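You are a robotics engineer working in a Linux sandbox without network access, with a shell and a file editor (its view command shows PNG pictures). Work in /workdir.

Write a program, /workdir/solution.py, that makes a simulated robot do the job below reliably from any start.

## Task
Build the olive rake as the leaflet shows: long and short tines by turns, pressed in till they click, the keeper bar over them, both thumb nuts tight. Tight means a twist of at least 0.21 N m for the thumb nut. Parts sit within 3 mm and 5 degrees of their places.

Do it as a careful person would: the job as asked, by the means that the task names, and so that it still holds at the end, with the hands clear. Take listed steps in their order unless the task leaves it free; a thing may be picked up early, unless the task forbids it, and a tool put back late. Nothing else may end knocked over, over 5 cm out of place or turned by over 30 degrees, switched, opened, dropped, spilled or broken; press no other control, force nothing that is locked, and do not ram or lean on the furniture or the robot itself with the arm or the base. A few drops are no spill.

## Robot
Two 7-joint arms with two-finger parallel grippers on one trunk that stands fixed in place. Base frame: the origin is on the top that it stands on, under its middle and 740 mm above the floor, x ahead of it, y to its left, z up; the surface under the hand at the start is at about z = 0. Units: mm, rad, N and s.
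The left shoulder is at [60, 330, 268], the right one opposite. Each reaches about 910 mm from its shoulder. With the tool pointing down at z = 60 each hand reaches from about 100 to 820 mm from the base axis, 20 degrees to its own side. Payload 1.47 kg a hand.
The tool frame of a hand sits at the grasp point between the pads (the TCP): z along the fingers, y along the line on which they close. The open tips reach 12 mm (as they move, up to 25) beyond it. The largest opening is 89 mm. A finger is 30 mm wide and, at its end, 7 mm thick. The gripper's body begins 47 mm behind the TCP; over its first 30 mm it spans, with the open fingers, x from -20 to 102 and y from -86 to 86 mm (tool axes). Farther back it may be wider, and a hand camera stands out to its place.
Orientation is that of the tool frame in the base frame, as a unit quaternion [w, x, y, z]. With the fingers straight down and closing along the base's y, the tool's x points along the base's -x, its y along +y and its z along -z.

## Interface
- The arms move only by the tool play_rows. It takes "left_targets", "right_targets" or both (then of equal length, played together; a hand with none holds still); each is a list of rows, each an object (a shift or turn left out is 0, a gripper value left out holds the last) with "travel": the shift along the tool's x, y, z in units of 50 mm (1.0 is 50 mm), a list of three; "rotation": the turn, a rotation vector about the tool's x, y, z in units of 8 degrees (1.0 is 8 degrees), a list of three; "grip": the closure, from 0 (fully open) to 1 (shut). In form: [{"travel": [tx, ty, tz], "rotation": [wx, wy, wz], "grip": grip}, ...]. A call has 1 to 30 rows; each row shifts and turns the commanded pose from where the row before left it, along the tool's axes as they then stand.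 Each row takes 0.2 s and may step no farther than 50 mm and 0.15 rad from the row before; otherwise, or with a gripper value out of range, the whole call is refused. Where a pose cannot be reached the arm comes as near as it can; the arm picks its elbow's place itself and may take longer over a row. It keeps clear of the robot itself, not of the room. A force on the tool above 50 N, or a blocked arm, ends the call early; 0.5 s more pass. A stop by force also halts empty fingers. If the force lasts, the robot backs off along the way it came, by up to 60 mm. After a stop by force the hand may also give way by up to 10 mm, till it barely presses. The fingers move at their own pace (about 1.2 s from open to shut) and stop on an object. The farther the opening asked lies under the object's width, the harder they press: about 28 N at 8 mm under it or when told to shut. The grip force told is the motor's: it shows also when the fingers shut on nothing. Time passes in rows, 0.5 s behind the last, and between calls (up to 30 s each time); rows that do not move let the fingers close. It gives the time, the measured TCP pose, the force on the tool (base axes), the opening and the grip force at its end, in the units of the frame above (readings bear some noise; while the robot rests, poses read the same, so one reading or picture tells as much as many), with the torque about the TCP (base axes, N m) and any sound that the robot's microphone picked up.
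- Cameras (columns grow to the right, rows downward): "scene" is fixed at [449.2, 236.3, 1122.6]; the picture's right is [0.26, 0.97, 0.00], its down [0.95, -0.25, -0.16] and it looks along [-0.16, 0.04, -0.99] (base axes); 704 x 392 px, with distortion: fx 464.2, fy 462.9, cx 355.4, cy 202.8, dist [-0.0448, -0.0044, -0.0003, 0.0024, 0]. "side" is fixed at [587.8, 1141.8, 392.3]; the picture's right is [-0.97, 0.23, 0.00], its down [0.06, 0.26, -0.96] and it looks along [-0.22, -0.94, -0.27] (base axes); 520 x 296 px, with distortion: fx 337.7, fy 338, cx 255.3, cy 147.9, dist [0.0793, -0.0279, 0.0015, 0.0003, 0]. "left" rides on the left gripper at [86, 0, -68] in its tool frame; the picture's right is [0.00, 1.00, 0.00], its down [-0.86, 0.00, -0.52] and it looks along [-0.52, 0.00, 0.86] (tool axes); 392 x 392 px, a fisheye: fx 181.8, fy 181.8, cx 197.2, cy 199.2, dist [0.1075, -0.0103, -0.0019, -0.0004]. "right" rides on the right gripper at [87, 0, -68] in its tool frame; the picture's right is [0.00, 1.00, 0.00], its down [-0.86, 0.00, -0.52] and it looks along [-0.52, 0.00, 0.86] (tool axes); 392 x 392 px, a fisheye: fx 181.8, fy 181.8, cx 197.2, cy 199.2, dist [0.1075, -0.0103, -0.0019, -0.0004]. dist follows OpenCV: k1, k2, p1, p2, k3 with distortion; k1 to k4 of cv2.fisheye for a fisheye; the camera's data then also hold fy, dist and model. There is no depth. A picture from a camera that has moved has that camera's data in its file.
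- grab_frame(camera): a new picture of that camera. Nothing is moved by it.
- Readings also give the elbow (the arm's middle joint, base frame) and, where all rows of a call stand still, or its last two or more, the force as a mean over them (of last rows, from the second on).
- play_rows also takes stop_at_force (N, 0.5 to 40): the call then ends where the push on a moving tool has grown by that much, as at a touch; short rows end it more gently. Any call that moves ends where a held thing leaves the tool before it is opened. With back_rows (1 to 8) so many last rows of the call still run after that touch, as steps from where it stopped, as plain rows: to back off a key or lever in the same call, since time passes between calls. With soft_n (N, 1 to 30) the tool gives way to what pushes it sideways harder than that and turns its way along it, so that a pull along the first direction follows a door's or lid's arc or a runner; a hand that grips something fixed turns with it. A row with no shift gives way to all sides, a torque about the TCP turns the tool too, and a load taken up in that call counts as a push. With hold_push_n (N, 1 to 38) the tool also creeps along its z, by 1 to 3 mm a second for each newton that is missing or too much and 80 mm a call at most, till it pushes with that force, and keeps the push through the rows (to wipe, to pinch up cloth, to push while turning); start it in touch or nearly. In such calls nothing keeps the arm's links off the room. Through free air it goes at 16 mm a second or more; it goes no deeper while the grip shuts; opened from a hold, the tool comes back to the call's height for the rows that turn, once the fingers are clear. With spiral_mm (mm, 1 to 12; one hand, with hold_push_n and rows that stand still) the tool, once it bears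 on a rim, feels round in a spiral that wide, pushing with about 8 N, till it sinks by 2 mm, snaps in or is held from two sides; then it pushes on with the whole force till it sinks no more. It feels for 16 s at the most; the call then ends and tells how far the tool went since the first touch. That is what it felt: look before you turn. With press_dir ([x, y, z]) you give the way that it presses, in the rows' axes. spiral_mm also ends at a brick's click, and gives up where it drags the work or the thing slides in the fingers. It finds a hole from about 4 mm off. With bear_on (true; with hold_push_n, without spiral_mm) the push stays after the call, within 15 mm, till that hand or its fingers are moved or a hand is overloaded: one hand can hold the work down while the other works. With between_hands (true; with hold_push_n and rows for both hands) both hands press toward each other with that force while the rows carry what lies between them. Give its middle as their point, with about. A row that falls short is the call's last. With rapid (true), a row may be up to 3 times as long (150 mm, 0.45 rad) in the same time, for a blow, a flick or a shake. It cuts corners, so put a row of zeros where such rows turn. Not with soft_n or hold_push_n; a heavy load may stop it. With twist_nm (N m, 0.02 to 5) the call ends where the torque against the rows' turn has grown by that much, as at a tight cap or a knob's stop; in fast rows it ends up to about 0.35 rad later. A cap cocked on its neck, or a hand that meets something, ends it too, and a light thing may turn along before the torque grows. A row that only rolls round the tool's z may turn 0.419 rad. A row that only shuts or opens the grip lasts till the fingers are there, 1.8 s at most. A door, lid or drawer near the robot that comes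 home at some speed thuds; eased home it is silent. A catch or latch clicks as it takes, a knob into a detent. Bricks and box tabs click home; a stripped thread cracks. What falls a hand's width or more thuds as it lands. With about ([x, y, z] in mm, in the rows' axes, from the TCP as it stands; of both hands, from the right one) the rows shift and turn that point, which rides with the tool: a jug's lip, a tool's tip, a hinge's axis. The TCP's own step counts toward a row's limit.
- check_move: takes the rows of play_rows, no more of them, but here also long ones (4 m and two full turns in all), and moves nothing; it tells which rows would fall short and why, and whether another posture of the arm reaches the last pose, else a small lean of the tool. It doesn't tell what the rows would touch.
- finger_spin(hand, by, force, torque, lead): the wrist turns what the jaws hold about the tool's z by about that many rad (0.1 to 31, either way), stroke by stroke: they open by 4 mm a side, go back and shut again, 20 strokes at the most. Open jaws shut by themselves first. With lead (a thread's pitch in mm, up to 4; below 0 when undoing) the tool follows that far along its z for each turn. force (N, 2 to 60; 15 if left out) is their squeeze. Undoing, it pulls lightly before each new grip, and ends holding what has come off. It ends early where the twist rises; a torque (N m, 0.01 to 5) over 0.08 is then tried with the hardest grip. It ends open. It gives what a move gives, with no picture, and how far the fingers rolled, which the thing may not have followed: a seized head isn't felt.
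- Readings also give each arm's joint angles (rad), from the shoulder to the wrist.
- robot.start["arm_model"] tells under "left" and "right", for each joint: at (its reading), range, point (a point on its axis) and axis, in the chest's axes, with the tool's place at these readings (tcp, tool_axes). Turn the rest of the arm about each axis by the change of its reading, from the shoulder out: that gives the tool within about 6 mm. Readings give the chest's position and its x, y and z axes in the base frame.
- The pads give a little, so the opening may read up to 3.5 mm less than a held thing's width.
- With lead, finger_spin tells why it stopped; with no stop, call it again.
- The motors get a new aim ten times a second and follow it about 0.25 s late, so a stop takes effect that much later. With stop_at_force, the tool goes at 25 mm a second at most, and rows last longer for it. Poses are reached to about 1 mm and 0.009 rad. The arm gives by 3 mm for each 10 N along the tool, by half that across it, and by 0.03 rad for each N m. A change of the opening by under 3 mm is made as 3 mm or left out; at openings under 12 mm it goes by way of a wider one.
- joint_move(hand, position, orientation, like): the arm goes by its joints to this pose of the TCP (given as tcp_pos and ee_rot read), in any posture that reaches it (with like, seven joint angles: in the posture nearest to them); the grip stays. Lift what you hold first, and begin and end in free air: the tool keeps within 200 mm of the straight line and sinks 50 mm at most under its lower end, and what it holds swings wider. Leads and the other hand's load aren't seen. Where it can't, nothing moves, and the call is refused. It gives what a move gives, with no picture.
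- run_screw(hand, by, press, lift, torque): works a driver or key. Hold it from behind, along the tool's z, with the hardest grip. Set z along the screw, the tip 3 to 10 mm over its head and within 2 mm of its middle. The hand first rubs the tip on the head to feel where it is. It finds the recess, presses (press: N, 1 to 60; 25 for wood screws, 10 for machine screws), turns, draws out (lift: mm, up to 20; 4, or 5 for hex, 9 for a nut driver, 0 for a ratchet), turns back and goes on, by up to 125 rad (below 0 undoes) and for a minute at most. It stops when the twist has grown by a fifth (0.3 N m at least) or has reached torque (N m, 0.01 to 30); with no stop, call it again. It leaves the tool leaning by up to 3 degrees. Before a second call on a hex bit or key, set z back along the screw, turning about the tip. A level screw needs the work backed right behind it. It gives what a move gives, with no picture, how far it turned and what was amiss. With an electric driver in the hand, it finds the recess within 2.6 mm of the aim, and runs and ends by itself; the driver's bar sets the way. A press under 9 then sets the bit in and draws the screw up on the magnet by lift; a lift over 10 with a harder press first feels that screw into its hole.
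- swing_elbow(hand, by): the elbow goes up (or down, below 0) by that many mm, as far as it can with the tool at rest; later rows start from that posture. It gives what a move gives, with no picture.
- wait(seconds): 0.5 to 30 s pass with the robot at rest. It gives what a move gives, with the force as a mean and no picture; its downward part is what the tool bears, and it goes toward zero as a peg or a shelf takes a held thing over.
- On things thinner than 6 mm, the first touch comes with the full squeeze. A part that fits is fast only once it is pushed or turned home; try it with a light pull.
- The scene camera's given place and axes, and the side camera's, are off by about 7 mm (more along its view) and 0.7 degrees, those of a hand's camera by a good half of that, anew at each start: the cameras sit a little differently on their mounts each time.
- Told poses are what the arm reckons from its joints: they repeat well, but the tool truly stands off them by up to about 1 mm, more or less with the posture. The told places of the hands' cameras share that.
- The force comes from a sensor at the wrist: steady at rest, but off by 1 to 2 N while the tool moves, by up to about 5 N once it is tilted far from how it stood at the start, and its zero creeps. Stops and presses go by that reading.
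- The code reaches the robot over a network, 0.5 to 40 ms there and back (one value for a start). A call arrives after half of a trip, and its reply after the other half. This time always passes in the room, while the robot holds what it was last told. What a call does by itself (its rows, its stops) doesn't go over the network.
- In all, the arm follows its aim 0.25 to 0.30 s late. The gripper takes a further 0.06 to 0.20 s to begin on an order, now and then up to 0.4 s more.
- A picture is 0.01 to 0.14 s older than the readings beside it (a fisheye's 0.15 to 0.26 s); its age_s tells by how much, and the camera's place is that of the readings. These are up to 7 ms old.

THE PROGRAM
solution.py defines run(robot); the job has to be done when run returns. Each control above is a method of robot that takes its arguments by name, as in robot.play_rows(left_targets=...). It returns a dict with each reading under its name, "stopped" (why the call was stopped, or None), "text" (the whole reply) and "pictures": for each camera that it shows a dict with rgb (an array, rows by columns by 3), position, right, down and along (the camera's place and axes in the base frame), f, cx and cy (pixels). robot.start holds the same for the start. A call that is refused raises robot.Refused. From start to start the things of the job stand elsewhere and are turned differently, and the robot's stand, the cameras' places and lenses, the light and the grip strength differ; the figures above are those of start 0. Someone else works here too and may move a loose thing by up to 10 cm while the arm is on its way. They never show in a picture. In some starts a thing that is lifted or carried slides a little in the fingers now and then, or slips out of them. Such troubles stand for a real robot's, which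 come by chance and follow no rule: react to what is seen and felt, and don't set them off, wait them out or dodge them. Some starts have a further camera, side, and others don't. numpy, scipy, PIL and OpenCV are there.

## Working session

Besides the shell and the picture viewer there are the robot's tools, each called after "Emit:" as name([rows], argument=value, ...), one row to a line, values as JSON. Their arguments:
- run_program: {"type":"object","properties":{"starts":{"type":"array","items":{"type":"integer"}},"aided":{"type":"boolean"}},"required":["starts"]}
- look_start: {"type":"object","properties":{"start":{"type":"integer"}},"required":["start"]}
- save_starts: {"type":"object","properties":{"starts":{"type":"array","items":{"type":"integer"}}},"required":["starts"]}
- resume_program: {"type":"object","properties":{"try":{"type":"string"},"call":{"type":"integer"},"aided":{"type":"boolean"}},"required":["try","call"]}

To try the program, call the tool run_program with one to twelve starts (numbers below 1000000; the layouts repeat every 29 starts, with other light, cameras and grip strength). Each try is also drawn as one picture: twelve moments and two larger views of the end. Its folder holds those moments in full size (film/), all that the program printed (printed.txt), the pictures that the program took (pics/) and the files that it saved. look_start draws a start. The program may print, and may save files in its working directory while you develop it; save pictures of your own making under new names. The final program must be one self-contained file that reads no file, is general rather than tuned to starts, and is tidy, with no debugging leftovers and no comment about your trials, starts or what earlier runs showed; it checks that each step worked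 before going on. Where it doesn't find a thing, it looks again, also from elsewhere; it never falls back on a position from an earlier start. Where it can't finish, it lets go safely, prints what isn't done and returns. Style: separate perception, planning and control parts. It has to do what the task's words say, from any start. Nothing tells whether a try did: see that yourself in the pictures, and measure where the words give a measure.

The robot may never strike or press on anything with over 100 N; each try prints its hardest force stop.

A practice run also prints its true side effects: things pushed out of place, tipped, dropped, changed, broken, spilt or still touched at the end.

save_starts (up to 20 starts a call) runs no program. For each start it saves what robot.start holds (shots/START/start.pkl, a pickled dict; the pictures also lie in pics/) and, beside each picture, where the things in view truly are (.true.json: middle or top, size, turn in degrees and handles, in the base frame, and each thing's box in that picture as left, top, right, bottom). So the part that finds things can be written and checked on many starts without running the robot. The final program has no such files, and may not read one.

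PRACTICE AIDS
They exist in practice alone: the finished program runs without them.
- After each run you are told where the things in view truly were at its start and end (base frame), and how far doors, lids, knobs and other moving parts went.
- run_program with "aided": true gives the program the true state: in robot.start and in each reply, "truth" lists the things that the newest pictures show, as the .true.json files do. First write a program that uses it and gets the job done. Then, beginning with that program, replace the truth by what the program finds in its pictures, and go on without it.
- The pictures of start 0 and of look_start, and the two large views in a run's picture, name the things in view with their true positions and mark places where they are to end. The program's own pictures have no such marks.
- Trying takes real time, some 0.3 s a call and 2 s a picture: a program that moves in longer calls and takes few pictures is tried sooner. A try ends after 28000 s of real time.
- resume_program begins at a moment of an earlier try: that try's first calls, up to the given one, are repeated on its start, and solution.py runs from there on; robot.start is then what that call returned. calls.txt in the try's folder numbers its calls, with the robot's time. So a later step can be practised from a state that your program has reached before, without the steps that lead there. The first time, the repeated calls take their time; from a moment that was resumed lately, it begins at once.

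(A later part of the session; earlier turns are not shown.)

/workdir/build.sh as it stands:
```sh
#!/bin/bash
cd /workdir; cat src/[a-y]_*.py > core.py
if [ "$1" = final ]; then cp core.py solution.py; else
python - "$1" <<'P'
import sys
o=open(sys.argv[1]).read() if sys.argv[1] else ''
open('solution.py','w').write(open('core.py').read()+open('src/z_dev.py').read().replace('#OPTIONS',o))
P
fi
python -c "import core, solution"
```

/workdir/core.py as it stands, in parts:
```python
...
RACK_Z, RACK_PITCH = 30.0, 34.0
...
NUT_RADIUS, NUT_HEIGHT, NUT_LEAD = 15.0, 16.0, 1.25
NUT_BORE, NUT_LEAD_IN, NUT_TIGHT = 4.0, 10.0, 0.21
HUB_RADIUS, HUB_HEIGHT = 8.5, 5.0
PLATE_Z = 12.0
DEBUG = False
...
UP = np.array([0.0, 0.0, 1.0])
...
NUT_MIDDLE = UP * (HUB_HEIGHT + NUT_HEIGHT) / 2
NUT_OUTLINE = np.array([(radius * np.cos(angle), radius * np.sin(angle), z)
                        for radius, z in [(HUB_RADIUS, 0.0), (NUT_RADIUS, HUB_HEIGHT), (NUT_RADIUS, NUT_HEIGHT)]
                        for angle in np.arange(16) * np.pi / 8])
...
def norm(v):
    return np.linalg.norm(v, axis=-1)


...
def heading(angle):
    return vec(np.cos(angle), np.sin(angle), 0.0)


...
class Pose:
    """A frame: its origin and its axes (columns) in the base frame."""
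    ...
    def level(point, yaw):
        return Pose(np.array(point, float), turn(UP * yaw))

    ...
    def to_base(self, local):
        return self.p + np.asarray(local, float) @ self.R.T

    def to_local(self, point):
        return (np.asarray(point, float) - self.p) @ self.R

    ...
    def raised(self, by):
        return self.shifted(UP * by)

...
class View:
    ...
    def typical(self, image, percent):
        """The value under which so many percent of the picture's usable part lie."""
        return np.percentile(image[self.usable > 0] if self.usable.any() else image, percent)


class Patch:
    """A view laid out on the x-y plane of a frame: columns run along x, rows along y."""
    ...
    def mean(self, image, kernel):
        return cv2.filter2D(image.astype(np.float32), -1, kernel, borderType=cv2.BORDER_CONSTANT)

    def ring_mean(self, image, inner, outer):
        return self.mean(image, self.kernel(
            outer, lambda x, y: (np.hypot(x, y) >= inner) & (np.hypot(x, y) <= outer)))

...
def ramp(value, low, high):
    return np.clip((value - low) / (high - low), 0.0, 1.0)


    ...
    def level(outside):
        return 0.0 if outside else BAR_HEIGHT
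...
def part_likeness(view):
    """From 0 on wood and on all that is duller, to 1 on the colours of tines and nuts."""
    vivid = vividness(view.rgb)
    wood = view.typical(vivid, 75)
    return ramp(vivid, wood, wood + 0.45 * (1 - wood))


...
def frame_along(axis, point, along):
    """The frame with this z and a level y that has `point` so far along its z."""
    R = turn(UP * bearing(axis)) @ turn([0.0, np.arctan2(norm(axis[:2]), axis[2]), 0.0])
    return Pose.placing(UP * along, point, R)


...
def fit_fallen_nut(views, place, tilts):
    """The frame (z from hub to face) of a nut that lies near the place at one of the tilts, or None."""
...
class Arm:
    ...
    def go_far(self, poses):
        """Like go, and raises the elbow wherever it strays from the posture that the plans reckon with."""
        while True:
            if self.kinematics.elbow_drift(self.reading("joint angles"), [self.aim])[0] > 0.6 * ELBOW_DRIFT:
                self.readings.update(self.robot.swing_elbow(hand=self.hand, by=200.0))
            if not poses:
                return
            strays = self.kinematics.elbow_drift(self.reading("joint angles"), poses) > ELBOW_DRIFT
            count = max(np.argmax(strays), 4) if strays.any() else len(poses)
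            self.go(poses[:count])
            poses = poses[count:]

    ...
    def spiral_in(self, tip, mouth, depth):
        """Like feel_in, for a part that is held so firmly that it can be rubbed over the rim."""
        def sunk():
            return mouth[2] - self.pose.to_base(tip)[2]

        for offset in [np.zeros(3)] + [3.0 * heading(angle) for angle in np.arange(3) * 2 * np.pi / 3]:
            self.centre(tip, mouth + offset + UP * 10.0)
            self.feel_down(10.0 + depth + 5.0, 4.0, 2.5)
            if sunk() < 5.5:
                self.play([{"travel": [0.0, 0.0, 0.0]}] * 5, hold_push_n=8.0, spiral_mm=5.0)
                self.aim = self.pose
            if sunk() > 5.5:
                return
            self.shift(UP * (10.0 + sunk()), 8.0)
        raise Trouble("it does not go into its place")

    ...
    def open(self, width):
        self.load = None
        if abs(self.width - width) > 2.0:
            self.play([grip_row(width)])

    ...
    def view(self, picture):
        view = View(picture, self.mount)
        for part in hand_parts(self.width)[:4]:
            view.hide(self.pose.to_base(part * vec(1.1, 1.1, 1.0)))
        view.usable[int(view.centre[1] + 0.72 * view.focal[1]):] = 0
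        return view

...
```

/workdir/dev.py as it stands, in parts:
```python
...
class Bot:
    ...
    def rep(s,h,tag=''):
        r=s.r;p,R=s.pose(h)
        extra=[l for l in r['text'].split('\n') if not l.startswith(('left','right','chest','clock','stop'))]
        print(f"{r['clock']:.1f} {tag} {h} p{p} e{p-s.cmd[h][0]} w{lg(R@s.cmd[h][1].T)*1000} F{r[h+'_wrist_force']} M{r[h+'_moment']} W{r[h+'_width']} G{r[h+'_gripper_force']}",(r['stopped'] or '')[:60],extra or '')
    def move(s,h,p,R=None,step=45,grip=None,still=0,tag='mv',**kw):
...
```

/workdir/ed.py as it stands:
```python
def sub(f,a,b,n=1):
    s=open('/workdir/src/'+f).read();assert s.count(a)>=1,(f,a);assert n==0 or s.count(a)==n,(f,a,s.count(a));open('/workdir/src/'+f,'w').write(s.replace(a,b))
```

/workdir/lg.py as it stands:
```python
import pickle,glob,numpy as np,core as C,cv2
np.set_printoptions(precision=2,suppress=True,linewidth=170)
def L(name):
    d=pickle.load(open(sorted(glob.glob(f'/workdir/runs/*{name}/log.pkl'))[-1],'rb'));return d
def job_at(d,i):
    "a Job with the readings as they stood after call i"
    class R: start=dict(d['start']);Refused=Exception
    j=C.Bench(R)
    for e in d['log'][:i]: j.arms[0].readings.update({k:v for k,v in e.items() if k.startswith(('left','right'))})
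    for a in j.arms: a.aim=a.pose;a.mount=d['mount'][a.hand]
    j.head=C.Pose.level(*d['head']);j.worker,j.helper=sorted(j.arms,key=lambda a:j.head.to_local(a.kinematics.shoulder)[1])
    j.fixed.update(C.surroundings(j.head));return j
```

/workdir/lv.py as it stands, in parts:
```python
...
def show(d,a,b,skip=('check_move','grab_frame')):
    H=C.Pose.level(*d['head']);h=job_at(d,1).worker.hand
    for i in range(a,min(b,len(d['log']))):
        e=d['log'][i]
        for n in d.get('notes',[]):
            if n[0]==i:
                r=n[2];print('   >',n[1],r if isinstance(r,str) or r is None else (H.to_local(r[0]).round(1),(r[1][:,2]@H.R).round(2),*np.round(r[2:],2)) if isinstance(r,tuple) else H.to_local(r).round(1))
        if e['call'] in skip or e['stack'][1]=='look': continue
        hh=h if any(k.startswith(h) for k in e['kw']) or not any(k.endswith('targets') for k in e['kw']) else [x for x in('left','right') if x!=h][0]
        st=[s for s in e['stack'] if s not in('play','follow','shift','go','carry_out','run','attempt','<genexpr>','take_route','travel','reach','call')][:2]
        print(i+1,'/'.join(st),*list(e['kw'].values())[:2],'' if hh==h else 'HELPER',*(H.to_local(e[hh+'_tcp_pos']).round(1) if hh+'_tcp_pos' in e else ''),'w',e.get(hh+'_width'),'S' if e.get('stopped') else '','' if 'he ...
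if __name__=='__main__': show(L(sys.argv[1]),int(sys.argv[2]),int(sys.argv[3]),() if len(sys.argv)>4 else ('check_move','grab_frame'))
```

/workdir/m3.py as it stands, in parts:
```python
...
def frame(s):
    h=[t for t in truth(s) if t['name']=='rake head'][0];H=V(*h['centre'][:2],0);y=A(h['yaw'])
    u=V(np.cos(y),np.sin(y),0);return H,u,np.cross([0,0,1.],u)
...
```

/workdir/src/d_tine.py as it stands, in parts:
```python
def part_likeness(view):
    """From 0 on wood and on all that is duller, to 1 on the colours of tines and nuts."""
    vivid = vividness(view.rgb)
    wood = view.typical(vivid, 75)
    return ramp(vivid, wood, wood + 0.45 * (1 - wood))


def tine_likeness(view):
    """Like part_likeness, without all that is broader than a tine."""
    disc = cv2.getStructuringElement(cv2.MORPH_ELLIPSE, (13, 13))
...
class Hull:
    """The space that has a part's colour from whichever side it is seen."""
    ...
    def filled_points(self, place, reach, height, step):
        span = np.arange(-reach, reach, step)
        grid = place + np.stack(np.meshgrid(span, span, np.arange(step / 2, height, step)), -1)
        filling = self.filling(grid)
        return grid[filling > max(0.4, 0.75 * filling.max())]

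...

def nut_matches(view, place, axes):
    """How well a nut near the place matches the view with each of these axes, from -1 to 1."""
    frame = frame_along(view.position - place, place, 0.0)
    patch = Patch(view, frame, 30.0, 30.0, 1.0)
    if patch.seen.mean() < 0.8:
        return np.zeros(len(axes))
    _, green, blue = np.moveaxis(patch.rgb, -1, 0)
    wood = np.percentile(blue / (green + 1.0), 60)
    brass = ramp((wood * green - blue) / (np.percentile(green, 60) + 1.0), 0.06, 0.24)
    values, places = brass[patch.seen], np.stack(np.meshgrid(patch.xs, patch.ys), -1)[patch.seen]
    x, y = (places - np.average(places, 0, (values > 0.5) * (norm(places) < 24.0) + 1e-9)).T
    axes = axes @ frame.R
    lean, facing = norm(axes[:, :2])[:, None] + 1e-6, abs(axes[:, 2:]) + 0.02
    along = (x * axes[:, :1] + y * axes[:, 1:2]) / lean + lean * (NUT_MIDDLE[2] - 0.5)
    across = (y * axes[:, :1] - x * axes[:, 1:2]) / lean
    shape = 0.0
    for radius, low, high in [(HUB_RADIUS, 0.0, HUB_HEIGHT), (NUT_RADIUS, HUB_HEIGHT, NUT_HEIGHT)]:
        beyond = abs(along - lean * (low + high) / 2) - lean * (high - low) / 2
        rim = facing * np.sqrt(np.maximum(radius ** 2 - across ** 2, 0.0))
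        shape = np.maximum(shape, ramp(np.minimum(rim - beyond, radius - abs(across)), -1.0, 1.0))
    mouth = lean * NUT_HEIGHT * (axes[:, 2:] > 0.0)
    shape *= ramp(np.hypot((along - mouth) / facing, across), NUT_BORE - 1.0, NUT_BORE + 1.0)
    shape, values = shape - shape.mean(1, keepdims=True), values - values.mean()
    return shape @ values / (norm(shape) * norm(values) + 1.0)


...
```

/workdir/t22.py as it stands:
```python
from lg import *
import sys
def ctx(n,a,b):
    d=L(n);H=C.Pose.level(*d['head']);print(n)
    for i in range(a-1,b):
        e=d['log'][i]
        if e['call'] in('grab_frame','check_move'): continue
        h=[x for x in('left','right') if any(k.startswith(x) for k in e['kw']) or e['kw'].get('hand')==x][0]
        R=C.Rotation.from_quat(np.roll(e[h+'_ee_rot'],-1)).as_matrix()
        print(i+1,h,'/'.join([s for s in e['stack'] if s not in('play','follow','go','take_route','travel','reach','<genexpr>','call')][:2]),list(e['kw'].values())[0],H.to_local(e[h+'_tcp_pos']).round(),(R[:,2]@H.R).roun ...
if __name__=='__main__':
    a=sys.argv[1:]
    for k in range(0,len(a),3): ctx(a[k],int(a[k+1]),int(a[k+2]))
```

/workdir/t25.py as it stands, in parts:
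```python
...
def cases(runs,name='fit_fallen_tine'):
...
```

Emit:
run_program(starts=[1,3,4,6], aided=true)

```text
start 1: the program ran to its end; ended at 572 s after 447 calls; force stops 0; side effects: rake nut is still touched; rake nut was dropped, not set down; picture: runs/024_start1/film.png
truly, at the start (base frame, mm): keeper bar middle [259.0, 383.0, 6.0], turned 42.0 degrees; long tine middle [590.0, 407.0, 89.0], turned -135.0 degrees; long tine middle [566.0, 383.0, 89.0], turned -135.0 degrees; long tine middle [542.0, 359.0, 89.0], turned -135.0 degrees; long tine middle [518.0, 335.0, 89.0], turned -135.0 degrees; long tine middle [494.0, 311.0, 89.0], turned -135.0 degrees; long tine middle [470.0, 287.0, 89.0], turned -135.0 degrees; short tine middle [133.0, -51.0, 69.0], turned -135.0 degrees; short tine middle [109.0, -75.0, 69.0], turned -135.0 degrees; short tine middle [85.0, -99.0, 69.0], turned -135.0 degrees; short tine middle [61.0, -123.0, 69.0], turned -135.0 degrees; short tine middle [37.0, -147.0, 69.0], turned -135.0 degrees; thumb nut middle [53.0, 81.0, 8.0], turned -151.0 degrees; thumb nut middle [-83.0, 67.0, 8.0], turned 15.0 degrees; rake head middle [311.0, 113.0, 88.0], turned -135.0 degrees; leaflet middle [593.0, 8.0, 133.0], turned -136.0 degrees
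truly, at the end (base frame, mm): keeper bar middle [259.0, 383.0, 6.0], turned 42.0 degrees; long tine middle [590.0, 407.0, 89.0], turned -135.0 degrees; long tine middle [566.0, 383.0, 89.0], turned -135.0 degrees; long tine middle [542.0, 359.0, 89.0], turned -135.0 degrees; long tine middle [518.0, 335.0, 89.0], turned -135.0 degrees; long tine middle [494.0, 311.0, 89.0], turned -135.0 degrees; long tine middle [470.0, 287.0, 89.0], turned -135.0 degrees; short tine middle [133.0, -51.0, 69.0], turned -135.0 degrees; short tine middle [109.0, -75.0, 69.0], turned -135.0 degrees; short tine middle [85.0, -99.0, 69.0], turned -135.0 degrees; short tine middle [61.0, -123.0, 69.0], turned -135.0 degrees; short tine middle [37.0, -147.0, 69.0], turned -135.0 degrees; thumb nut middle [193.0, 139.0, 61.0], turned 46.0 degrees; thumb nut middle [412.0, 377.0, 8.0], turned 113.0 degrees; rake head middle [312.0, 113.0, 88.0], turned -135.0 degrees; leaflet middle [593.0, 8.0, 133.0], turned -136.0 degrees
153   STOP stopped in row 5 (left hand): it sank and bears again, or is held from two sides; the comm
st):
  File "solution.py", line 2236, in run
    try: (EXPERIMENT or _run)(W())
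         ~~~~~~~~~~~~~~~~~~~~^^^^^
  File "solution.py", line 2164, in EXPERIMENT
    if not bench.reach(arm, [Pose(place + UP * z, R) for z in (0, 40, 80, 120)]): bench.set_aside(arm)
                                                                                  ~~~~~~~~~~~~~~~^^^^^
  File "solution.py", line 1601, in set_aside
    gaps = self.mover(arm).clearance([rest.raised(15.0) for rest in rests])
  File "solution.py", line 920, in clearance
    joints, reached = self.kinematics.solve(poses)
                      ~~~~~~~~~~~~~~~~~~~~~^^^^^^^
  File "solution.py", line 724, in solve
    joints[:, 0] = self.sense * bearing(p - 250 * R[:, :, 2] - self.shoulder)
                                                  ~^^^^^^^^^
IndexError: too many indices for array: array is 1-dimensional, but 3 were indexed

real 784 s, cpu 27 s

start 3: the program ran to its end; ended at 802 s after 634 calls; force stops 1, the hardest at 55 N; side effects: none; picture: runs/024_start3/film.png
truly, at the start (base frame, mm): keeper bar middle [389.0, 493.0, 6.0], turned 86.0 degrees; long tine middle [661.0, 478.0, 89.0], turned -135.0 degrees; long tine middle [637.0, 454.0, 89.0], turned -135.0 degrees; long tine middle [613.0, 429.0, 89.0], turned -135.0 degrees; long tine middle [589.0, 405.0, 89.0], turned -135.0 degrees; long tine middle [565.0, 381.0, 89.0], turned -135.0 degrees; long tine middle [541.0, 357.0, 89.0], turned -135.0 degrees; short tine middle [204.0, 20.0, 69.0], turned -135.0 degrees; short tine middle [180.0, -4.0, 69.0], turned -135.0 degrees; short tine middle [156.0, -28.0, 69.0], turned -135.0 degrees; short tine middle [132.0, -52.0, 69.0], turned -135.0 degrees; short tine middle [108.0, -76.0, 69.0], turned -135.0 degrees; thumb nut middle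 [176.0, 119.0, 8.0], turned -105.0 degrees; thumb nut middle [89.0, 7.0, 8.0], turned 140.0 degrees; rake head middle [382.0, 184.0, 88.0], turned -135.0 degrees; leaflet middle [554.0, 101.0, 133.0], turned -132.0 degrees
truly, at the end (base frame, mm): keeper bar middle [389.0, 493.0, 6.0], turned 86.0 degrees; long tine middle [661.0, 478.0, 89.0], turned -135.0 degrees; long tine middle [637.0, 454.0, 89.0], turned -135.0 degrees; long tine middle [613.0, 429.0, 89.0], turned -135.0 degrees; long tine middle [589.0, 405.0, 89.0], turned -135.0 degrees; long tine middle [565.0, 381.0, 89.0], turned -135.0 degrees; long tine middle [541.0, 357.0, 89.0], turned -135.0 degrees; short tine middle [204.0, 20.0, 69.0], turned -135.0 degrees; short tine middle [180.0, -4.0, 69.0], turned -135.0 degrees; short tine middle [156.0, -28.0, 69.0], turned -135.0 degrees; short tine middle [132.0, -52.0, 69.0], turned -135.0 degrees; short tine middle [108.0, -76.0, 69.0], turned -135.0 degrees; thumb nut middle [489.0, 291.0, 158.0], turned -160.0 degrees; thumb nut middle [89.0, 7.0, 8.0], turned 140.0 degrees; leaflet middle [554.0, 101.0, 133.0], turned -132.0 degrees
75   STOP stopped in row 5 (left hand): it sank and bears again, or is held from two sides; the comm
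81 0 it slipped out of the fingers
277 1 it is not to be seen
424   STOP stopped in row 1 (left hand): the force on the tool passed its limit at 55 N (the readings
424 2 the left arm fell short of its aim
634 3 it is not to be seen
real 928 s, cpu 46 s

start 4: the program ran to its end; ended at 363 s after 335 calls; force stops 0; side effects: rake head tipped; picture: runs/024_start4/film.png
truly, at the start (base frame, mm): keeper bar middle [164.0, -181.0, 6.0], turned -40.0 degrees; long tine middle [18.0, 166.0, 89.0], turned -45.0 degrees; long tine middle [42.0, 142.0, 89.0], turned -45.0 degrees; long tine middle [66.0, 118.0, 89.0], turned -45.0 degrees; long tine middle [90.0, 94.0, 89.0], turned -45.0 degrees; long tine middle [114.0, 70.0, 89.0], turned -45.0 degrees; long tine middle [138.0, 46.0, 89.0], turned -45.0 degrees; short tine middle [475.0, -291.0, 69.0], turned -45.0 degrees; short tine middle [499.0, -315.0, 69.0], turned -45.0 degrees; short tine middle [523.0, -340.0, 69.0], turned -45.0 degrees; short tine middle [547.0, -364.0, 69.0], turned -45.0 degrees; short tine middle [571.0, -388.0, 69.0], turned -45.0 degrees; thumb nut middle [416.0, -298.0, 8.0], turned 169.0 degrees; thumb nut middle [266.0, -421.0, 8.0], turned -67.0 degrees; rake head middle [311.0, -113.0, 88.0], turned -45.0 degrees; leaflet middle [462.0, 31.0, 133.0], turned -37.0 degrees
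truly, at the end (base frame, mm): keeper bar middle [146.0, -234.0, 6.0], turned -94.0 degrees; long tine middle [18.0, 166.0, 89.0], turned -45.0 degrees; long tine middle [42.0, 142.0, 89.0], turned -45.0 degrees; long tine middle [66.0, 118.0, 89.0], turned -45.0 degrees; long tine middle [90.0, 94.0, 89.0], turned -45.0 degrees; long tine middle [114.0, 70.0, 89.0], turned -45.0 degrees; long tine middle [138.0, 46.0, 89.0], turned -45.0 degrees; short tine middle [475.0, -291.0, 69.0], turned -45.0 degrees; short tine middle [499.0, -315.0, 69.0], turned -45.0 degrees; short tine middle [523.0, -340.0, 69.0], turned -45.0 degrees; short tine middle [547.0, -364.0, 69.0], turned -45.0 degrees; short tine middle [571.0, -388.0, 69.0], turned -45.0 degrees; thumb nut middle [309.0, -218.0, 16.0], turned 44.0 degrees; thumb nut middle [250.0, -429.0, 8.0], turned -79.0 degrees; rake head middle [249.0, -374.0, 16.0], turned -136.0 degrees; leaflet middle [462.0, 31.0, 133.0], turned -37.0 degrees
68   STOP stopped in row 5 (right hand): it sank and bears again, or is held from two sides; the com
108 1 no hand can get at it
133 2 no hand can get at it
158 3 no hand can get at it
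181 4 no hand can get at it
203 5 no hand can get at it
225 6 no hand can get at it
245 7 no hand can get at it
265 8 no hand can get at it
285 9 no hand can get at it
311 10 no hand can get at it
335 11 no hand can get at it
real 504 s, cpu 28 s

start 6: the program ran to its end; ended at 798 s after 634 calls; force stops 0; side effects: none; picture: runs/024_start6/film.png
truly, at the start (base frame, mm): keeper bar middle [119.0, -204.0, 6.0], turned 133.0 degrees; long tine middle [88.0, 95.0, 89.0], turned -45.0 degrees; long tine middle [112.0, 71.0, 89.0], turned -45.0 degrees; long tine middle [136.0, 47.0, 89.0], turned -45.0 degrees; long tine middle [161.0, 23.0, 89.0], turned -45.0 degrees; long tine middle [185.0, -1.0, 89.0], turned -45.0 degrees; long tine middle [209.0, -25.0, 89.0], turned -45.0 degrees; short tine middle [546.0, -362.0, 69.0], turned -45.0 degrees; short tine middle [570.0, -386.0, 69.0], turned -45.0 degrees; short tine middle [594.0, -410.0, 69.0], turned -45.0 degrees; short tine middle [618.0, -434.0, 69.0], turned -45.0 degrees; short tine middle [642.0, -458.0, 69.0], turned -45.0 degrees; thumb nut middle [422.0, -384.0, 8.0], turned -25.0 degrees; thumb nut middle [390.0, -446.0, 8.0], turned 34.0 degrees; rake head middle [382.0, -184.0, 88.0], turned -45.0 degrees; leaflet middle [561.0, 6.0, 133.0], turned -63.0 degrees
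truly, at the end (base frame, mm): keeper bar middle [117.0, -206.0, 6.0], turned 133.0 degrees; long tine middle [88.0, 95.0, 89.0], turned -45.0 degrees; long tine middle [112.0, 71.0, 89.0], turned -45.0 degrees; long tine middle [136.0, 47.0, 89.0], turned -45.0 degrees; long tine middle [161.0, 23.0, 89.0], turned -45.0 degrees; long tine middle [185.0, -1.0, 89.0], turned -45.0 degrees; long tine middle [209.0, -25.0, 89.0], turned -45.0 degrees; short tine middle [546.0, -362.0, 69.0], turned -45.0 degrees; short tine middle [570.0, -386.0, 69.0], turned -45.0 degrees; short tine middle [594.0, -410.0, 69.0], turned -45.0 degrees; short tine middle [618.0, -434.0, 69.0], turned -45.0 degrees; short tine middle [642.0, -458.0, 69.0], turned -45.0 degrees; thumb nut middle [140.0, -186.0, 15.0], turned 47.0 degrees; thumb nut middle [390.0, -446.0, 8.0], turned 34.0 degrees; rake head middle [381.0, -184.0, 88.0], turned -45.0 degrees; leaflet middle [561.0, 6.0, 133.0], turned -63.0 degrees
65   STOP stopped in row 5 (right hand): it sank and bears again, or is held from two sides; the com
503 6 no hand can get at it
529 7 no hand can get at it
553 8 no hand can get at it
581 9 no hand can get at it
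610 10 no hand can get at it
634 11 no hand can get at it
real 1013 s, cpu 42 s
```

```bash
cd /workdir && python lv.py 024_start4 58 78 | cut -c1-120; python lv.py 024_start3 68 84 | cut -c1-120;  python - <<'E'
from lg import *
for n in ('024_start1','024_start3','024_start4','024_start6'):
    d=L(n);H=C.Pose.level(*d['head']);h=job_at(d,1).worker.hand
    for i,e in enumerate(d['log']):
        if 'spiral_mm' in e['kw']:
            a=d['log'][i-1];print(n,i+1,H.to_local(a[h+'_tcp_pos']).round(1),H.to_local(e[h+'_tcp_pos']).round(1),e[h+'_wrist_force'],round(e['clock']-a['clock'],1),[l for l in e['text'].splitlines() if not l.startswith(('left','right','chest','clock'))])
sw=[(e,d['log'][i-1]) for i,e in enumerate(d['log']) if e['call']=='swing_elbow']
print(len(sw))
for e,a in sw[:6]:
    if 'clock' in a: print(np.array(a[h+'_joint angles']),np.array(e[h+'_joint angles']),round(e['clock']-a['clock'],1),np.subtract(e[h+'_tcp_pos'],a[h+'_tcp_pos']),[l for l in e['text'].splitlines() if not l.startswith(('left','right','chest','clock'))])
E
```

```text
59 pick/take 4  203.4 -54.0 83.8 w 28.3  
61 go_far/carry 30  -63.6 -11.6 334.3 w 28.3  
62 go_far/carry 12  -153.6 3.0 214.9 w 28.3  
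63 go_far/carry right 200.0  -153.2 3.2 215.4 w 28.3  
66 centre/spiral_in 1  -152.2 1.8 200.7 w 28.3  
67 feel_down/spiral_in 10 4.0  -152.4 2.4 191.0 w 28.1 S 
68 spiral_in/EXPERIMENT 5 8.0  -156.3 -0.4 180.1 w 28.1 S 
   > print   STOP stopped in row 5 (right hand): it sank and bears again, or is held from two sides; the com
71 EXPERIMENT/<module> 5  -157.1 -0.6 214.9 w 27.6  
73 go_far/EXPERIMENT 29  -62.0 -37.7 321.1 w 27.6  
74 go_far/EXPERIMENT right 200.0  -62.1 -37.6 321.0 w 27.6  
75 go_far/EXPERIMENT 4  -45.7 -45.3 320.9 w 27.6  
76 go_far/EXPERIMENT right 200.0  -45.8 -44.9 320.9 w 27.6  
77 go_far/EXPERIMENT 4  -29.2 -51.2 319.8 w 27.6  
78 go_far/EXPERIMENT right 200.0  -28.9 -51.1 320.2 w 27.6  
69 go_far/carry 6  -148.4 2.3 216.0 w 30.1  
72 centre/spiral_in 1  -150.2 1.7 200.7 w 30.1  
73 centre/spiral_in 1  -148.8 2.0 200.3 w 30.1  
74 feel_down/spiral_in 10 4.0  -149.1 2.3 190.8 w 30.1 S 
75 spiral_in/EXPERIMENT 5 8.0  -152.1 -0.3 179.6 w 30.1 S 
   > print   STOP stopped in row 5 (left hand): it sank and bears again, or is held from two sides; the comm
78 EXPERIMENT/<module> 5  -152.0 -0.4 213.7 w 30.1  
80 go_far/EXPERIMENT 12  -69.5 -30.3 195.8 w 0.0 S 
81 open/go_far 1  -69.5 -30.3 195.9 w 13.9  
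   > print 0 it slipped out of the fingers
83 go_far/look_at 3  -82.3 -31.4 319.6 w 13.9  
024_start1 153 [152.4   1.7 190.9] [151.2  -0.4 179.9] [-0.7, 0.1, 1.3] 4.7 ['the left tool went since the first touch: [-0.7, 2.7, -10.7]', 'stopped in row 5 (left hand): it sank and bears again, or is held from two sides; the commanded pose is now the measured one']
024_start3 75 [-149.1    2.3  190.8] [-152.1   -0.3  179.6] [-0.2, 0.4, 0.9] 7.5 ['the left tool went since the first touch: [0.4, 3.9, -11.2]', 'stopped in row 5 (left hand): it sank and bears again, or is held from two sides; the commanded pose is now the measured one']
024_start4 68 [-152.4    2.4  191. ] [-156.3   -0.4  180.1] [-0.3, -0.7, 0.6] 7.8 ['the right tool went since the first touch: [-4.7, 0.8, -11.0]', 'stopped in row 5 (right hand): it sank and bears again, or is held from two sides; the commanded pose is now the measured one']
024_start6 65 [153.3   2.3 190.4] [150.9  -0.1 179.2] [-0.2, 0.1, 1.0] 6.7 ['the right tool went since the first touch: [-4.0, 0.0, -10.7]', 'stopped in row 5 (right hand): it sank and bears again, or is held from two sides; the commanded pose is now the measured one']
024_start6 347 [-153.2    1.1  190.5] [-151.8   -1.5  180. ] [-0.5, 0.3, 0.6] 4.4 ['the right tool went since the first touch: [-0.9, -3.2, -10.6]', 'stopped in row 5 (right hand): it sank and bears again, or is held from two sides; the commanded pose is now the measured one']
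53
[-0.19 -0.55 -0.39  2.   -0.21  1.66  0.24] [-0.45 -0.51 -0.22  2.01 -0.11  1.63  0.13] 1.1 [0.9 0.6 0. ] []
[-0.71 -0.81  0.31  2.46  0.56  1.4   1.76] [-0.54 -0.78  0.2   2.47  0.47  1.34  1.85] 1.0 [ 0.1 -0.1  0.1] []
[-0.15 -1.22  0.24  2.83  0.19  0.92  0.06] [-0.02 -1.2   0.14  2.83  0.02  0.91  0.2 ] 0.9 [0.1 0.4 0.7] []
[-0.06 -1.33  0.37  2.86  0.06  0.95  0.47] [ 0.24 -1.25  0.16  2.85 -0.32  1.    0.79] 1.2 [-0.2  0.4  0.9] []
[ 0.2  -1.26  0.41  2.83 -0.26  1.08  1.04] [ 0.61 -1.14  0.16  2.79 -0.63  1.25  1.37] 1.2 [ 0.3 -0.1 -0.1] []
```

```bash
cd /workdir && cat > t26.py <<'E'
from t25 import *
core.DEBUG=False
import io,contextlib
for n,c,j,views,place,e,old in cases(sys.argv[1:],'fit_fallen_nut'):
    near=sorted([t for t in e['truth'] if t['name']=='thumb nut'],key=lambda t:norm(np.array(t['centre'])-place))
    if not near or norm(np.array(near[0]['centre'])-place)>45:
        print(n,c,len(views),'no nut',j.head.to_local(place).round(),'fit',old is not None);continue
    t=near[0];core.DEBUG=True;b=io.StringIO()
    with contextlib.redirect_stdout(b): r=fit_fallen_nut(views,place,np.arange(0,181,30))
    print(n,c,len(views),j.head.to_local(t['centre']).round(),'tilt',t['tilt'],'| run:',None if old is None else (round(float(np.degrees(np.arccos(old[1][2,2])))),(Pose(*old).to_base(UP*8)-t['centre']).round(1)),b.getvalue().strip())
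E
python t26.py 024_start1 024_start3 024_start4 024_start6 | cut -c1-170 | awk '!/no nut/ || /True/'; python t22.py 024_start3 416 426 | cut -c1-200
```

```text
024_start1 189 4 [  20. -112.   14.] tilt 90 | run: (90, array([1.6, 1. , 1. ])) 13.0 [0.75 0.8  0.85 0.95 0.87 0.8  0.75]
024_start1 235 4 [-178. -112.    8.] tilt 0 | run: (0, array([-0.5, -6. ,  0. ])) 7.0 [0.95 0.93 0.86 0.83 0.87 0.92 0.94]
024_start1 287 4 [  48. -106.    8.] tilt 0 | run: (0, array([ 2.4, -5.2,  0. ])) 9.0 [0.97 0.95 0.89 0.85 0.89 0.93 0.95]
024_start1 337 4 [ 31. -93.   8.] tilt 0 | run: (0, array([-0. , -5.8,  0. ])) 7.0 [0.97 0.95 0.89 0.85 0.89 0.94 0.96]
024_start1 391 4 [ -69. -126.    8.] tilt 0 | run: (0, array([-0.7, -3.5,  0. ])) 9.0 [0.95 0.94 0.87 0.84 0.87 0.93 0.94]
024_start1 432 4 [  66. -103.    8.] tilt 0 | run: (0, array([ 0.9, -6.6,  0. ])) 7.0 [0.94 0.93 0.9  0.83 0.88 0.93 0.93]
024_start3 146 4 [332. -81.   8.] tilt 0 | run: None 11.0 [0.48 0.48 0.46 0.44 0.46 0.47 0.48]
024_start3 303 4 [332. -81.   8.] tilt 0 | run: None 7.0 [0.4  0.42 0.42 0.39 0.42 0.41 0.4 ]
024_start3 507 4 [332. -81.   8.] tilt 0 | run: None 11.0 [0.24 0.24 0.24 0.21 0.24 0.24 0.24]
024_start4 108 4 [ 71. -76.  16.] tilt 90 | run: (90, array([ 3.5,  0.6, -1. ])) 15.0 [0.77 0.81 0.87 0.93 0.88 0.81 0.77]
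024_start4 133 4 [ 71. -76.  16.] tilt 90 | run: (90, array([ 3.2, -1.4, -1. ])) 17.0 [0.75 0.79 0.82 0.94 0.84 0.79 0.75]
024_start4 158 4 [ 71. -76.  16.] tilt 90 | run: (90, array([ 3.9, -1.6, -1. ])) 17.0 [0.76 0.78 0.82 0.94 0.85 0.79 0.76]
024_start4 181 4 [ 71. -76.  16.] tilt 90 | run: (90, array([ 4.4, -0.1, -1. ])) 15.0 [0.73 0.77 0.8  0.94 0.84 0.78 0.73]
024_start4 203 4 [ 71. -76.  16.] tilt 90 | run: (90, array([ 4.1, -1.1, -1. ])) 15.0 [0.76 0.8  0.82 0.94 0.84 0.8  0.76]
024_start4 225 4 [ 71. -76.  16.] tilt 90 | run: (90, array([ 3.2, -1.3, -1. ])) 15.0 [0.75 0.8  0.83 0.94 0.84 0.8  0.75]
024_start4 245 4 [ 71. -76.  16.] tilt 90 | run: (90, array([ 4. ,  0.5, -1. ])) 15.0 [0.75 0.79 0.81 0.93 0.84 0.79 0.75]
024_start4 265 4 [ 71. -76.  16.] tilt 90 | run: (90, array([ 4.8, -0.1, -1. ])) 15.0 [0.74 0.79 0.83 0.93 0.84 0.8  0.74]
024_start4 285 4 [ 71. -76.  16.] tilt 90 | run: (90, array([ 4.3, -0.2, -1. ])) 15.0 [0.75 0.79 0.81 0.94 0.85 0.8  0.75]
024_start4 311 4 [ 71. -76.  16.] tilt 90 | run: (90, array([ 3.7, -0.6, -1. ])) 17.0 [0.76 0.79 0.82 0.94 0.85 0.79 0.76]
024_start4 335 4 [ 71. -76.  16.] tilt 90 | run: (90, array([ 4. , -0.2, -1. ])) 15.0 [0.73 0.77 0.81 0.93 0.84 0.78 0.73]
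024_start6 93 4 no nut [  86. -147.    0.] fit True
024_start6 132 4 [ 101. -115.   14.] tilt 90 | run: (90, array([3.2, 0.7, 1. ])) 13.0 [0.75 0.79 0.86 0.94 0.88 0.8  0.75]
024_start6 168 4 [ 259. -116.    8.] tilt 0 | run: (0, array([1.3, 0.1, 0. ])) 11.0 [0.96 0.95 0.89 0.85 0.89 0.94 0.95]
024_start6 217 4 [148. -69.  14.] tilt 90 | run: (90, array([-1.3, -1.8,  1. ])) 15.0 [0.74 0.77 0.85 0.94 0.87 0.78 0.74]
024_start6 254 4 [ 135. -116.   14.] tilt 90 | run: (90, array([ 5.3, -0. ,  1. ])) 13.0 [0.75 0.8  0.85 0.95 0.86 0.8  0.75]
024_start6 289 4 [ 258. -113.    8.] tilt 0 | run: (0, array([ 1.4, -0.1,  0. ])) 11.0 [0.96 0.95 0.89 0.85 0.89 0.94 0.95]
024_start6 327 4 [ 83. -96.   8.] tilt 0 | run: (0, array([7.1, 1.2, 0. ])) 7.0 [0.92 0.92 0.88 0.81 0.86 0.91 0.9 ]
024_start6 376 4 no nut [-18. -70.   0.] fit True
024_start6 424 4 [ 119. -112.    8.] tilt 0 | run: (0, array([1.3, 0.1, 0. ])) 11.0 [0.96 0.95 0.89 0.85 0.89 0.94 0.95]
024_start6 464 4 [-130. -115.    8.] tilt 180 | run: (0, array([ 5. , -1.1,  0. ])) 7.0 [0.9  0.91 0.9  0.83 0.88 0.89 0.9 ]
024_start6 503 4 [-169. -173.   15.] tilt 90 | run: (90, array([4. , 0.7, 0. ])) 13.0 [0.79 0.85 0.86 0.94 0.87 0.85 0.79]
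024_start6 529 4 [-169. -173.   15.] tilt 90 | run: (90, array([3.8, 0.6, 0. ])) 13.0 [0.78 0.84 0.85 0.94 0.86 0.84 0.78]
024_start6 553 4 [-169. -173.   15.] tilt 90 | run: (90, array([2.3, 0.5, 0. ])) 13.0 [0.8  0.85 0.86 0.95 0.87 0.85 0.8 ]
024_start6 581 4 [-169. -173.   15.] tilt 90 | run: (90, array([3.4, 0.2, 0. ])) 13.0 [0.79 0.85 0.86 0.95 0.87 0.85 0.8 ]
024_start6 610 4 [-169. -173.   15.] tilt 90 | run: (90, array([ 2.8, -0.4,  0. ])) 13.0 [0.8  0.85 0.86 0.94 0.87 0.85 0.8 ]
024_start6 634 4 [-169. -173.   15.] tilt 90 | run: (90, array([3.3, 0.9, 0. ])) 13.0 [0.79 0.84 0.86 0.94 0.86 0.84 0.79]
024_start3
416 left look/look_at 1 [-198. -143.  140.] [ 0.3  -0.17 -0.94] [-0.01  0.08 -0.25  2.19  0.02  1.24 -0.02] []
419 left go_far/look_at 6 [-11. -97. 320.] [ 0. -0. -1.] [ 0.15 -0.72  0.07  2.39  0.05  1.48  0.61] []
420 left look/look_at 1 [-11. -97. 319.] [ 0.01  0.   -1.  ] [ 0.15 -0.72  0.07  2.39  0.05  1.48  0.6 ] []
423 left go_far/look_at 11 [-150.   57.  153.] [-0.01 -0.01 -1.  ] [ 0.03  0.11  0.15  2.14 -0.04  0.89  1.14] []
424 left go_far/look_at 1 [-150.   57.  149.] [-0.01 -0.02 -1.  ] [ 0.04  0.12  0.15  2.13 -0.05  0.9   1.16] []
426 left go_far/look_at 4 [-162.   53.  323.] [-0.    0.02 -1.  ] [ 0.01 -0.02  0.13  1.79  0.01  1.35  1.02] []
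```

```bash
cd /workdir && cat > t27.py <<'E'
from t25 import *
want={('024_start3',146),('024_start3',507),('024_start6',464),('024_start6',327),('024_start1',235),('024_start6',254),('024_start6',168)}
rows=[]
for n,c,j,views,place,e,old in cases(['024_start1','024_start3','024_start6'],'fit_fallen_nut'):
    if (n,c) not in want: continue
    t=np.array(sorted([t for t in e['truth'] if t['name']=='thumb nut'],key=lambda t:norm(np.array(t['centre'])-place))[0]['centre'])
    a=[];b=[]
    for v in views:
        p=Patch(v,frame_along(v.position-t,t,0.0),30,30,0.5);a.append(np.clip(p.rgb[...,::-1],0,255).astype(np.uint8))
        l=cv2.remap(part_likeness(v),p.pixels,None,cv2.INTER_LINEAR);b.append(np.dstack([l*255]*3).astype(np.uint8))
    rows.append(np.hstack(a+b));print(n,c)
cv2.imwrite('v/out.png',np.vstack(rows))
E
python t27.py
```

```text
024_start1 235
024_start3 146
024_start3 507
024_start6 168
024_start6 254
024_start6 327
024_start6 464
```

View /workdir/v/out.png

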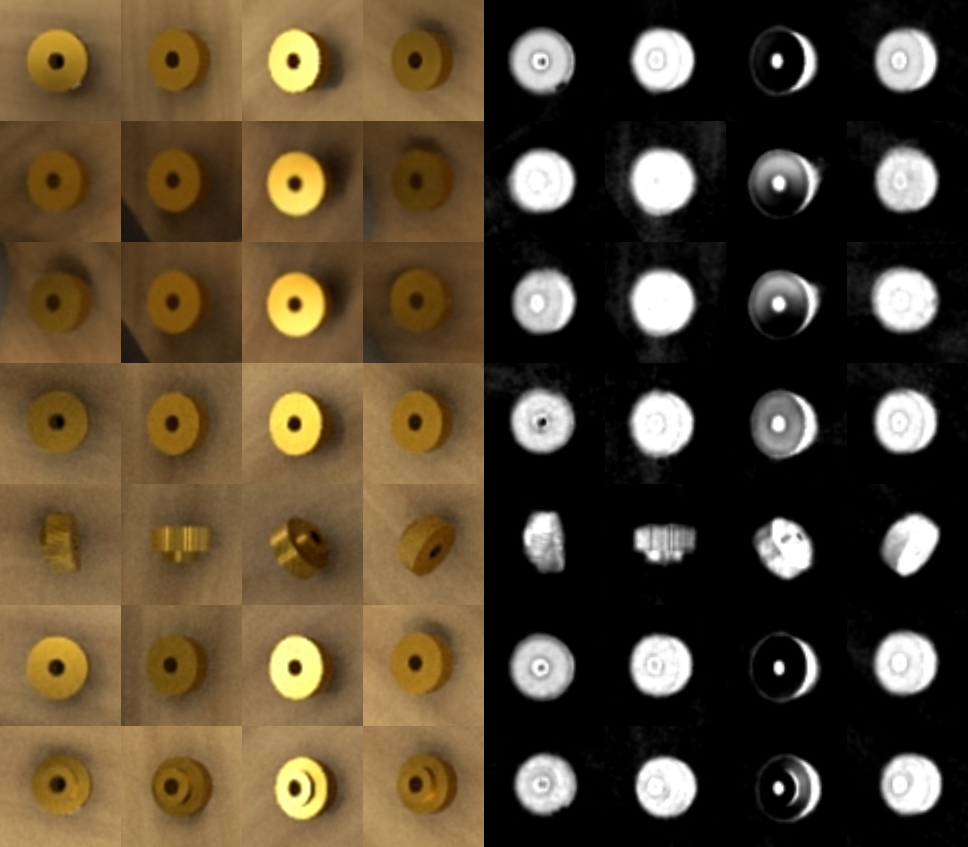

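```bash
cd /workdir && python - <<'E'
from ed import *
s=open('src/d_tine.py').read()
s=s[:s.index('def nut_matches')]+'''class NutPicture:
    """A nut near a place as one view shows it, to be compared with nuts that lie in various ways."""

    def __init__(self, view, likeness, place):
        self.frame = frame_along(view.position - place, place, 0.0)
        patch = Patch(view, self.frame, 30.0, 30.0, 1.0)
        brass = cv2.remap(likeness, patch.pixels, None, cv2.INTER_LINEAR)
        places = np.stack(np.meshgrid(patch.xs, patch.ys), -1)
        middle = np.zeros(2)
        for _ in range(3):
            inside = (brass > 0.5) & (norm(places - middle) < 21.0) & patch.seen
            middle = np.average(places, (0, 1), inside + 1e-9)
        self.clear = inside.sum() > 250 and patch.seen[norm(places - middle) < 18.0].mean() > 0.9
        self.middle = self.frame.to_base([*middle, 0.0])
        level = np.log(patch.rgb[..., 1] + 15.0)
        dark = ramp(patch.ring_mean(level, 5.0, 7.0) - level, 0.15, 0.7) * (norm(places - middle) < 13.0)
        self.brass, self.dark, self.places = brass[patch.seen], dark[patch.seen], places[patch.seen] - middle

    def match(self, axes):
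        """How well the outline and the bore of nuts with these axes match, up to about 1."""
        (x, y), axes = self.places.T, axes @ self.frame.R
        lean, facing = norm(axes[:, :2])[:, None] + 1e-6, abs(axes[:, 2:]) + 0.02
        along = (x * axes[:, :1] + y * axes[:, 1:2]) / lean + lean * (NUT_MIDDLE[2] - 0.5)
        across = (y * axes[:, :1] - x * axes[:, 1:2]) / lean
        shape = 0.0
        for radius, low, high in [(HUB_RADIUS, 0.0, HUB_HEIGHT), (NUT_RADIUS, HUB_HEIGHT, NUT_HEIGHT)]:
            beyond = abs(along - lean * (low + high) / 2) - lean * (high - low) / 2
            rim = facing * np.sqrt(np.maximum(radius ** 2 - across ** 2, 0.0))
            shape = np.maximum(shape, ramp(np.minimum(rim - beyond, radius - abs(across)), -1.0, 1.0))
        mouth = lean * NUT_HEIGHT * (axes[:, 2:] > 0.0)
        bore = ramp(NUT_BORE - np.hypot((along - mouth) / facing, across), -1.0, 1.0)
        return 0.85 * correlation(shape, self.brass) + 0.15 * correlation(bore, self.dark)


def correlation(templates, values):
    templates, values = templates - templates.mean(1, keepdims=True), values - values.mean()
    return templates @ values / (norm(templates) * norm(values) + 1.0)


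def fit_fallen_nut(views, place, tilts):
    """The frame (z from hub to face) of a nut that lies near the place at one of the tilts, or None."""
    images = [part_likeness(view) for view in views]
    points = Hull(views, images).filled_points(place, 40.0, 50.0, 2.0)
    if len(points) < 200:
        return None
    pictures = [NutPicture(view, image, np.median(points, 0)) for view, image in zip(views, images)]
    pictures = [picture for picture in pictures if picture.clear]
    if len(pictures) < 2:
        return None
    across = np.vstack([picture.frame.R.T[:2] for picture in pictures])
    middles = np.repeat([picture.middle for picture in pictures], 2, 0)
    middle = np.linalg.lstsq(across, (across * middles).sum(1), rcond=None)[0]
    axes = np.array([np.sin(tilt) * heading(yaw) + np.cos(tilt) * UP
                     for tilt in np.radians(tilts) for yaw in np.radians(np.arange(0, 360, 8))])
    fits = np.mean([picture.match(axes) for picture in pictures], 0)
    if DEBUG: print('   ', len(pictures), middle[2].round(1), fits.reshape(len(tilts), -1).max(1).round(2), 'flip %.2f' % (fits.max() - fits[np.argmin(axes @ axes[np.argmax(fits)])]))
    nut = frame_along(axes[np.argmax(fits)], middle, NUT_MIDDLE[2])
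    lowest = nut.to_base(NUT_OUTLINE)[:, 2].min()
    floor = min((0.0, PLATE_Z, RACK_Z), key=lambda floor: abs(floor + 2.0 - lowest))
    return nut.raised(floor - lowest) if fits.max() > 0.65 else None
'''
open('src/d_tine.py','w').write(s)
sub('d_tine.py','''    wood = view.typical(vivid, 75)
    return ramp(vivid, wood, wood + 0.45 * (1 - wood))
''','''    wood = view.typical(vivid, 75)
    _, green, blue = np.moveaxis(view.rgb.astype(np.float32), -1, 0)
    bright = max(1.25 * view.typical(green, 75), 190.0)
    glare = ramp(green, bright, bright + 20.0) * ramp(green - blue, 30.0, 60.0)
    return np.maximum(ramp(vivid, wood, wood + 0.45 * (1 - wood)), glare).astype(np.float32)
''')
E
./build.sh x_nuts.py; cat > t26.py <<'E'
from t25 import *
import io,contextlib
for n,c,j,views,place,e,old in cases(sys.argv[1:],'fit_fallen_nut'):
    near=sorted([t for t in e['truth'] if t['name']=='thumb nut'],key=lambda t:norm(np.array(t['centre'])-place))
    core.DEBUG=True;b=io.StringIO()
    with contextlib.redirect_stdout(b): r=fit_fallen_nut(views,place,np.arange(0,181,30))
    if not near or norm(np.array(near[0]['centre'])-place)>45:
        if r is not None or b.getvalue(): print(n,c,len(views),'no nut',j.head.to_local(place).round(),'fit',r is not None,b.getvalue().strip())
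        continue
    t=near[0]
    print(n[4:],c,j.head.to_local(t['centre']).round(),'tilt',t['tilt'],'|',None if r is None else (round(float(np.degrees(np.arccos(r.R[2,2])))),(r.to_base(UP*8)-t['centre']).round(1).tolist(),old is not None and round(float(old[1][:,2]@r.R[:,2]),1)),b.getvalue().strip())
E
python t26.py 024_start1 024_start3 024_start4 024_start6 | cut -c1-170 | awk '!/start4 (15|18|2|31)|start6 (5[2-9]|61)/'
```

```text
start1 189 [  20. -112.   14.] tilt 90 | (90, [0.7, 0.4, 1.0], 1.0) 4 13.1 [0.71 0.74 0.78 0.87 0.78 0.75 0.71] flip 0.07
start1 235 [-178. -112.    8.] tilt 0 | (0, [0.5, 0.0, 0.0], 1.0) 4 9.9 [0.96 0.89 0.79 0.76 0.78 0.85 0.92] flip 0.04
start1 287 [  48. -106.    8.] tilt 0 | (0, [0.1, -0.4, 0.0], 1.0) 4 10.0 [0.96 0.89 0.79 0.76 0.79 0.85 0.92] flip 0.04
start1 337 [ 31. -93.   8.] tilt 0 | (0, [0.5, -0.0, 0.0], 1.0) 4 9.9 [0.96 0.9  0.79 0.76 0.78 0.86 0.92] flip 0.04
start1 391 [ -69. -126.    8.] tilt 0 | (0, [0.3, -0.2, 0.0], 1.0) 4 10.0 [0.96 0.9  0.79 0.76 0.78 0.86 0.92] flip 0.04
start1 432 [  66. -103.    8.] tilt 0 | (0, [0.7, -0.4, 0.0], 1.0) 4 10.3 [0.96 0.9  0.79 0.76 0.78 0.86 0.92] flip 0.04
start3 146 [332. -81.   8.] tilt 0 | (0, [0.5, 0.1, 0.0], False) 2 10.1 [0.95 0.89 0.81 0.76 0.8  0.85 0.91] flip 0.03
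start3 303 [332. -81.   8.] tilt 0 | (0, [0.4, -0.3, 0.0], False) 3 10.7 [0.93 0.87 0.81 0.76 0.8  0.84 0.9 ] flip 0.04
start3 507 [332. -81.   8.] tilt 0 | (0, [1.2, -0.6, 0.0], False) 2 11.5 [0.95 0.9  0.82 0.75 0.82 0.86 0.92] flip 0.03
start4 108 [ 71. -76.  16.] tilt 90 | (90, [3.9, -0.2, -1.0], 1.0) 4 16.7 [0.7  0.72 0.75 0.82 0.76 0.72 0.68] flip 0.06
start4 133 [ 71. -76.  16.] tilt 90 | (90, [2.7, -1.1, -1.0], 1.0) 4 16.1 [0.68 0.71 0.72 0.81 0.74 0.71 0.67] flip 0.04
start4 335 [ 71. -76.  16.] tilt 90 | (90, [2.9, -1.2, -1.0], 1.0) 4 15.3 [0.67 0.69 0.71 0.81 0.73 0.69 0.66] flip 0.04
024_start6 93 4 no nut [  86. -147.    0.] fit True 4 5.4 [0.9  0.88 0.79 0.77 0.79 0.85 0.93] flip 0.03
start6 132 [ 101. -115.   14.] tilt 90 | (90, [2.1, -0.2, 1.0], 1.0) 4 13.9 [0.7  0.73 0.76 0.85 0.79 0.75 0.7 ] flip 0.06
start6 168 [ 259. -116.    8.] tilt 0 | (0, [0.9, 0.3, 0.0], 1.0) 4 10.1 [0.95 0.9  0.79 0.75 0.78 0.86 0.92] flip 0.04
start6 217 [148. -69.  14.] tilt 90 | (90, [-0.7, -0.6, 1.0], 1.0) 4 14.8 [0.69 0.71 0.75 0.86 0.77 0.72 0.69] flip 0.05
start6 254 [ 135. -116.   14.] tilt 90 | (90, [2.8, 0.0, 1.0], 1.0) 4 14.6 [0.69 0.73 0.75 0.85 0.77 0.75 0.69] flip 0.06
start6 289 [ 258. -113.    8.] tilt 0 | (0, [0.9, 0.5, 0.0], 1.0) 4 9.9 [0.95 0.9  0.79 0.76 0.78 0.86 0.91] flip 0.04
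start6 327 [ 83. -96.   8.] tilt 0 | (0, [0.8, 0.9, 0.0], 1.0) 4 10.2 [0.96 0.9  0.79 0.76 0.78 0.85 0.92] flip 0.04
024_start6 376 4 no nut [-18. -70.   0.] fit True 4 5.4 [0.91 0.88 0.8  0.77 0.78 0.85 0.94] flip 0.03
start6 424 [ 119. -112.    8.] tilt 0 | (0, [0.4, 0.6, 0.0], 1.0) 4 10.2 [0.95 0.89 0.79 0.76 0.78 0.85 0.91] flip 0.04
start6 464 [-130. -115.    8.] tilt 180 | (180, [0.9, 0.8, 0.0], -1.0) 4 5.5 [0.9  0.88 0.8  0.78 0.79 0.85 0.93] flip 0.03
start6 503 [-169. -173.   15.] tilt 90 | (90, [2.5, 0.1, 0.0], 1.0) 4 14.5 [0.75 0.78 0.76 0.88 0.79 0.78 0.74] flip 0.07
start6 634 [-169. -173.   15.] tilt 90 | (90, [2.5, -0.1, 0.0], 1.0) 4 14.6 [0.75 0.78 0.77 0.88 0.78 0.78 0.75] flip 0.07
```

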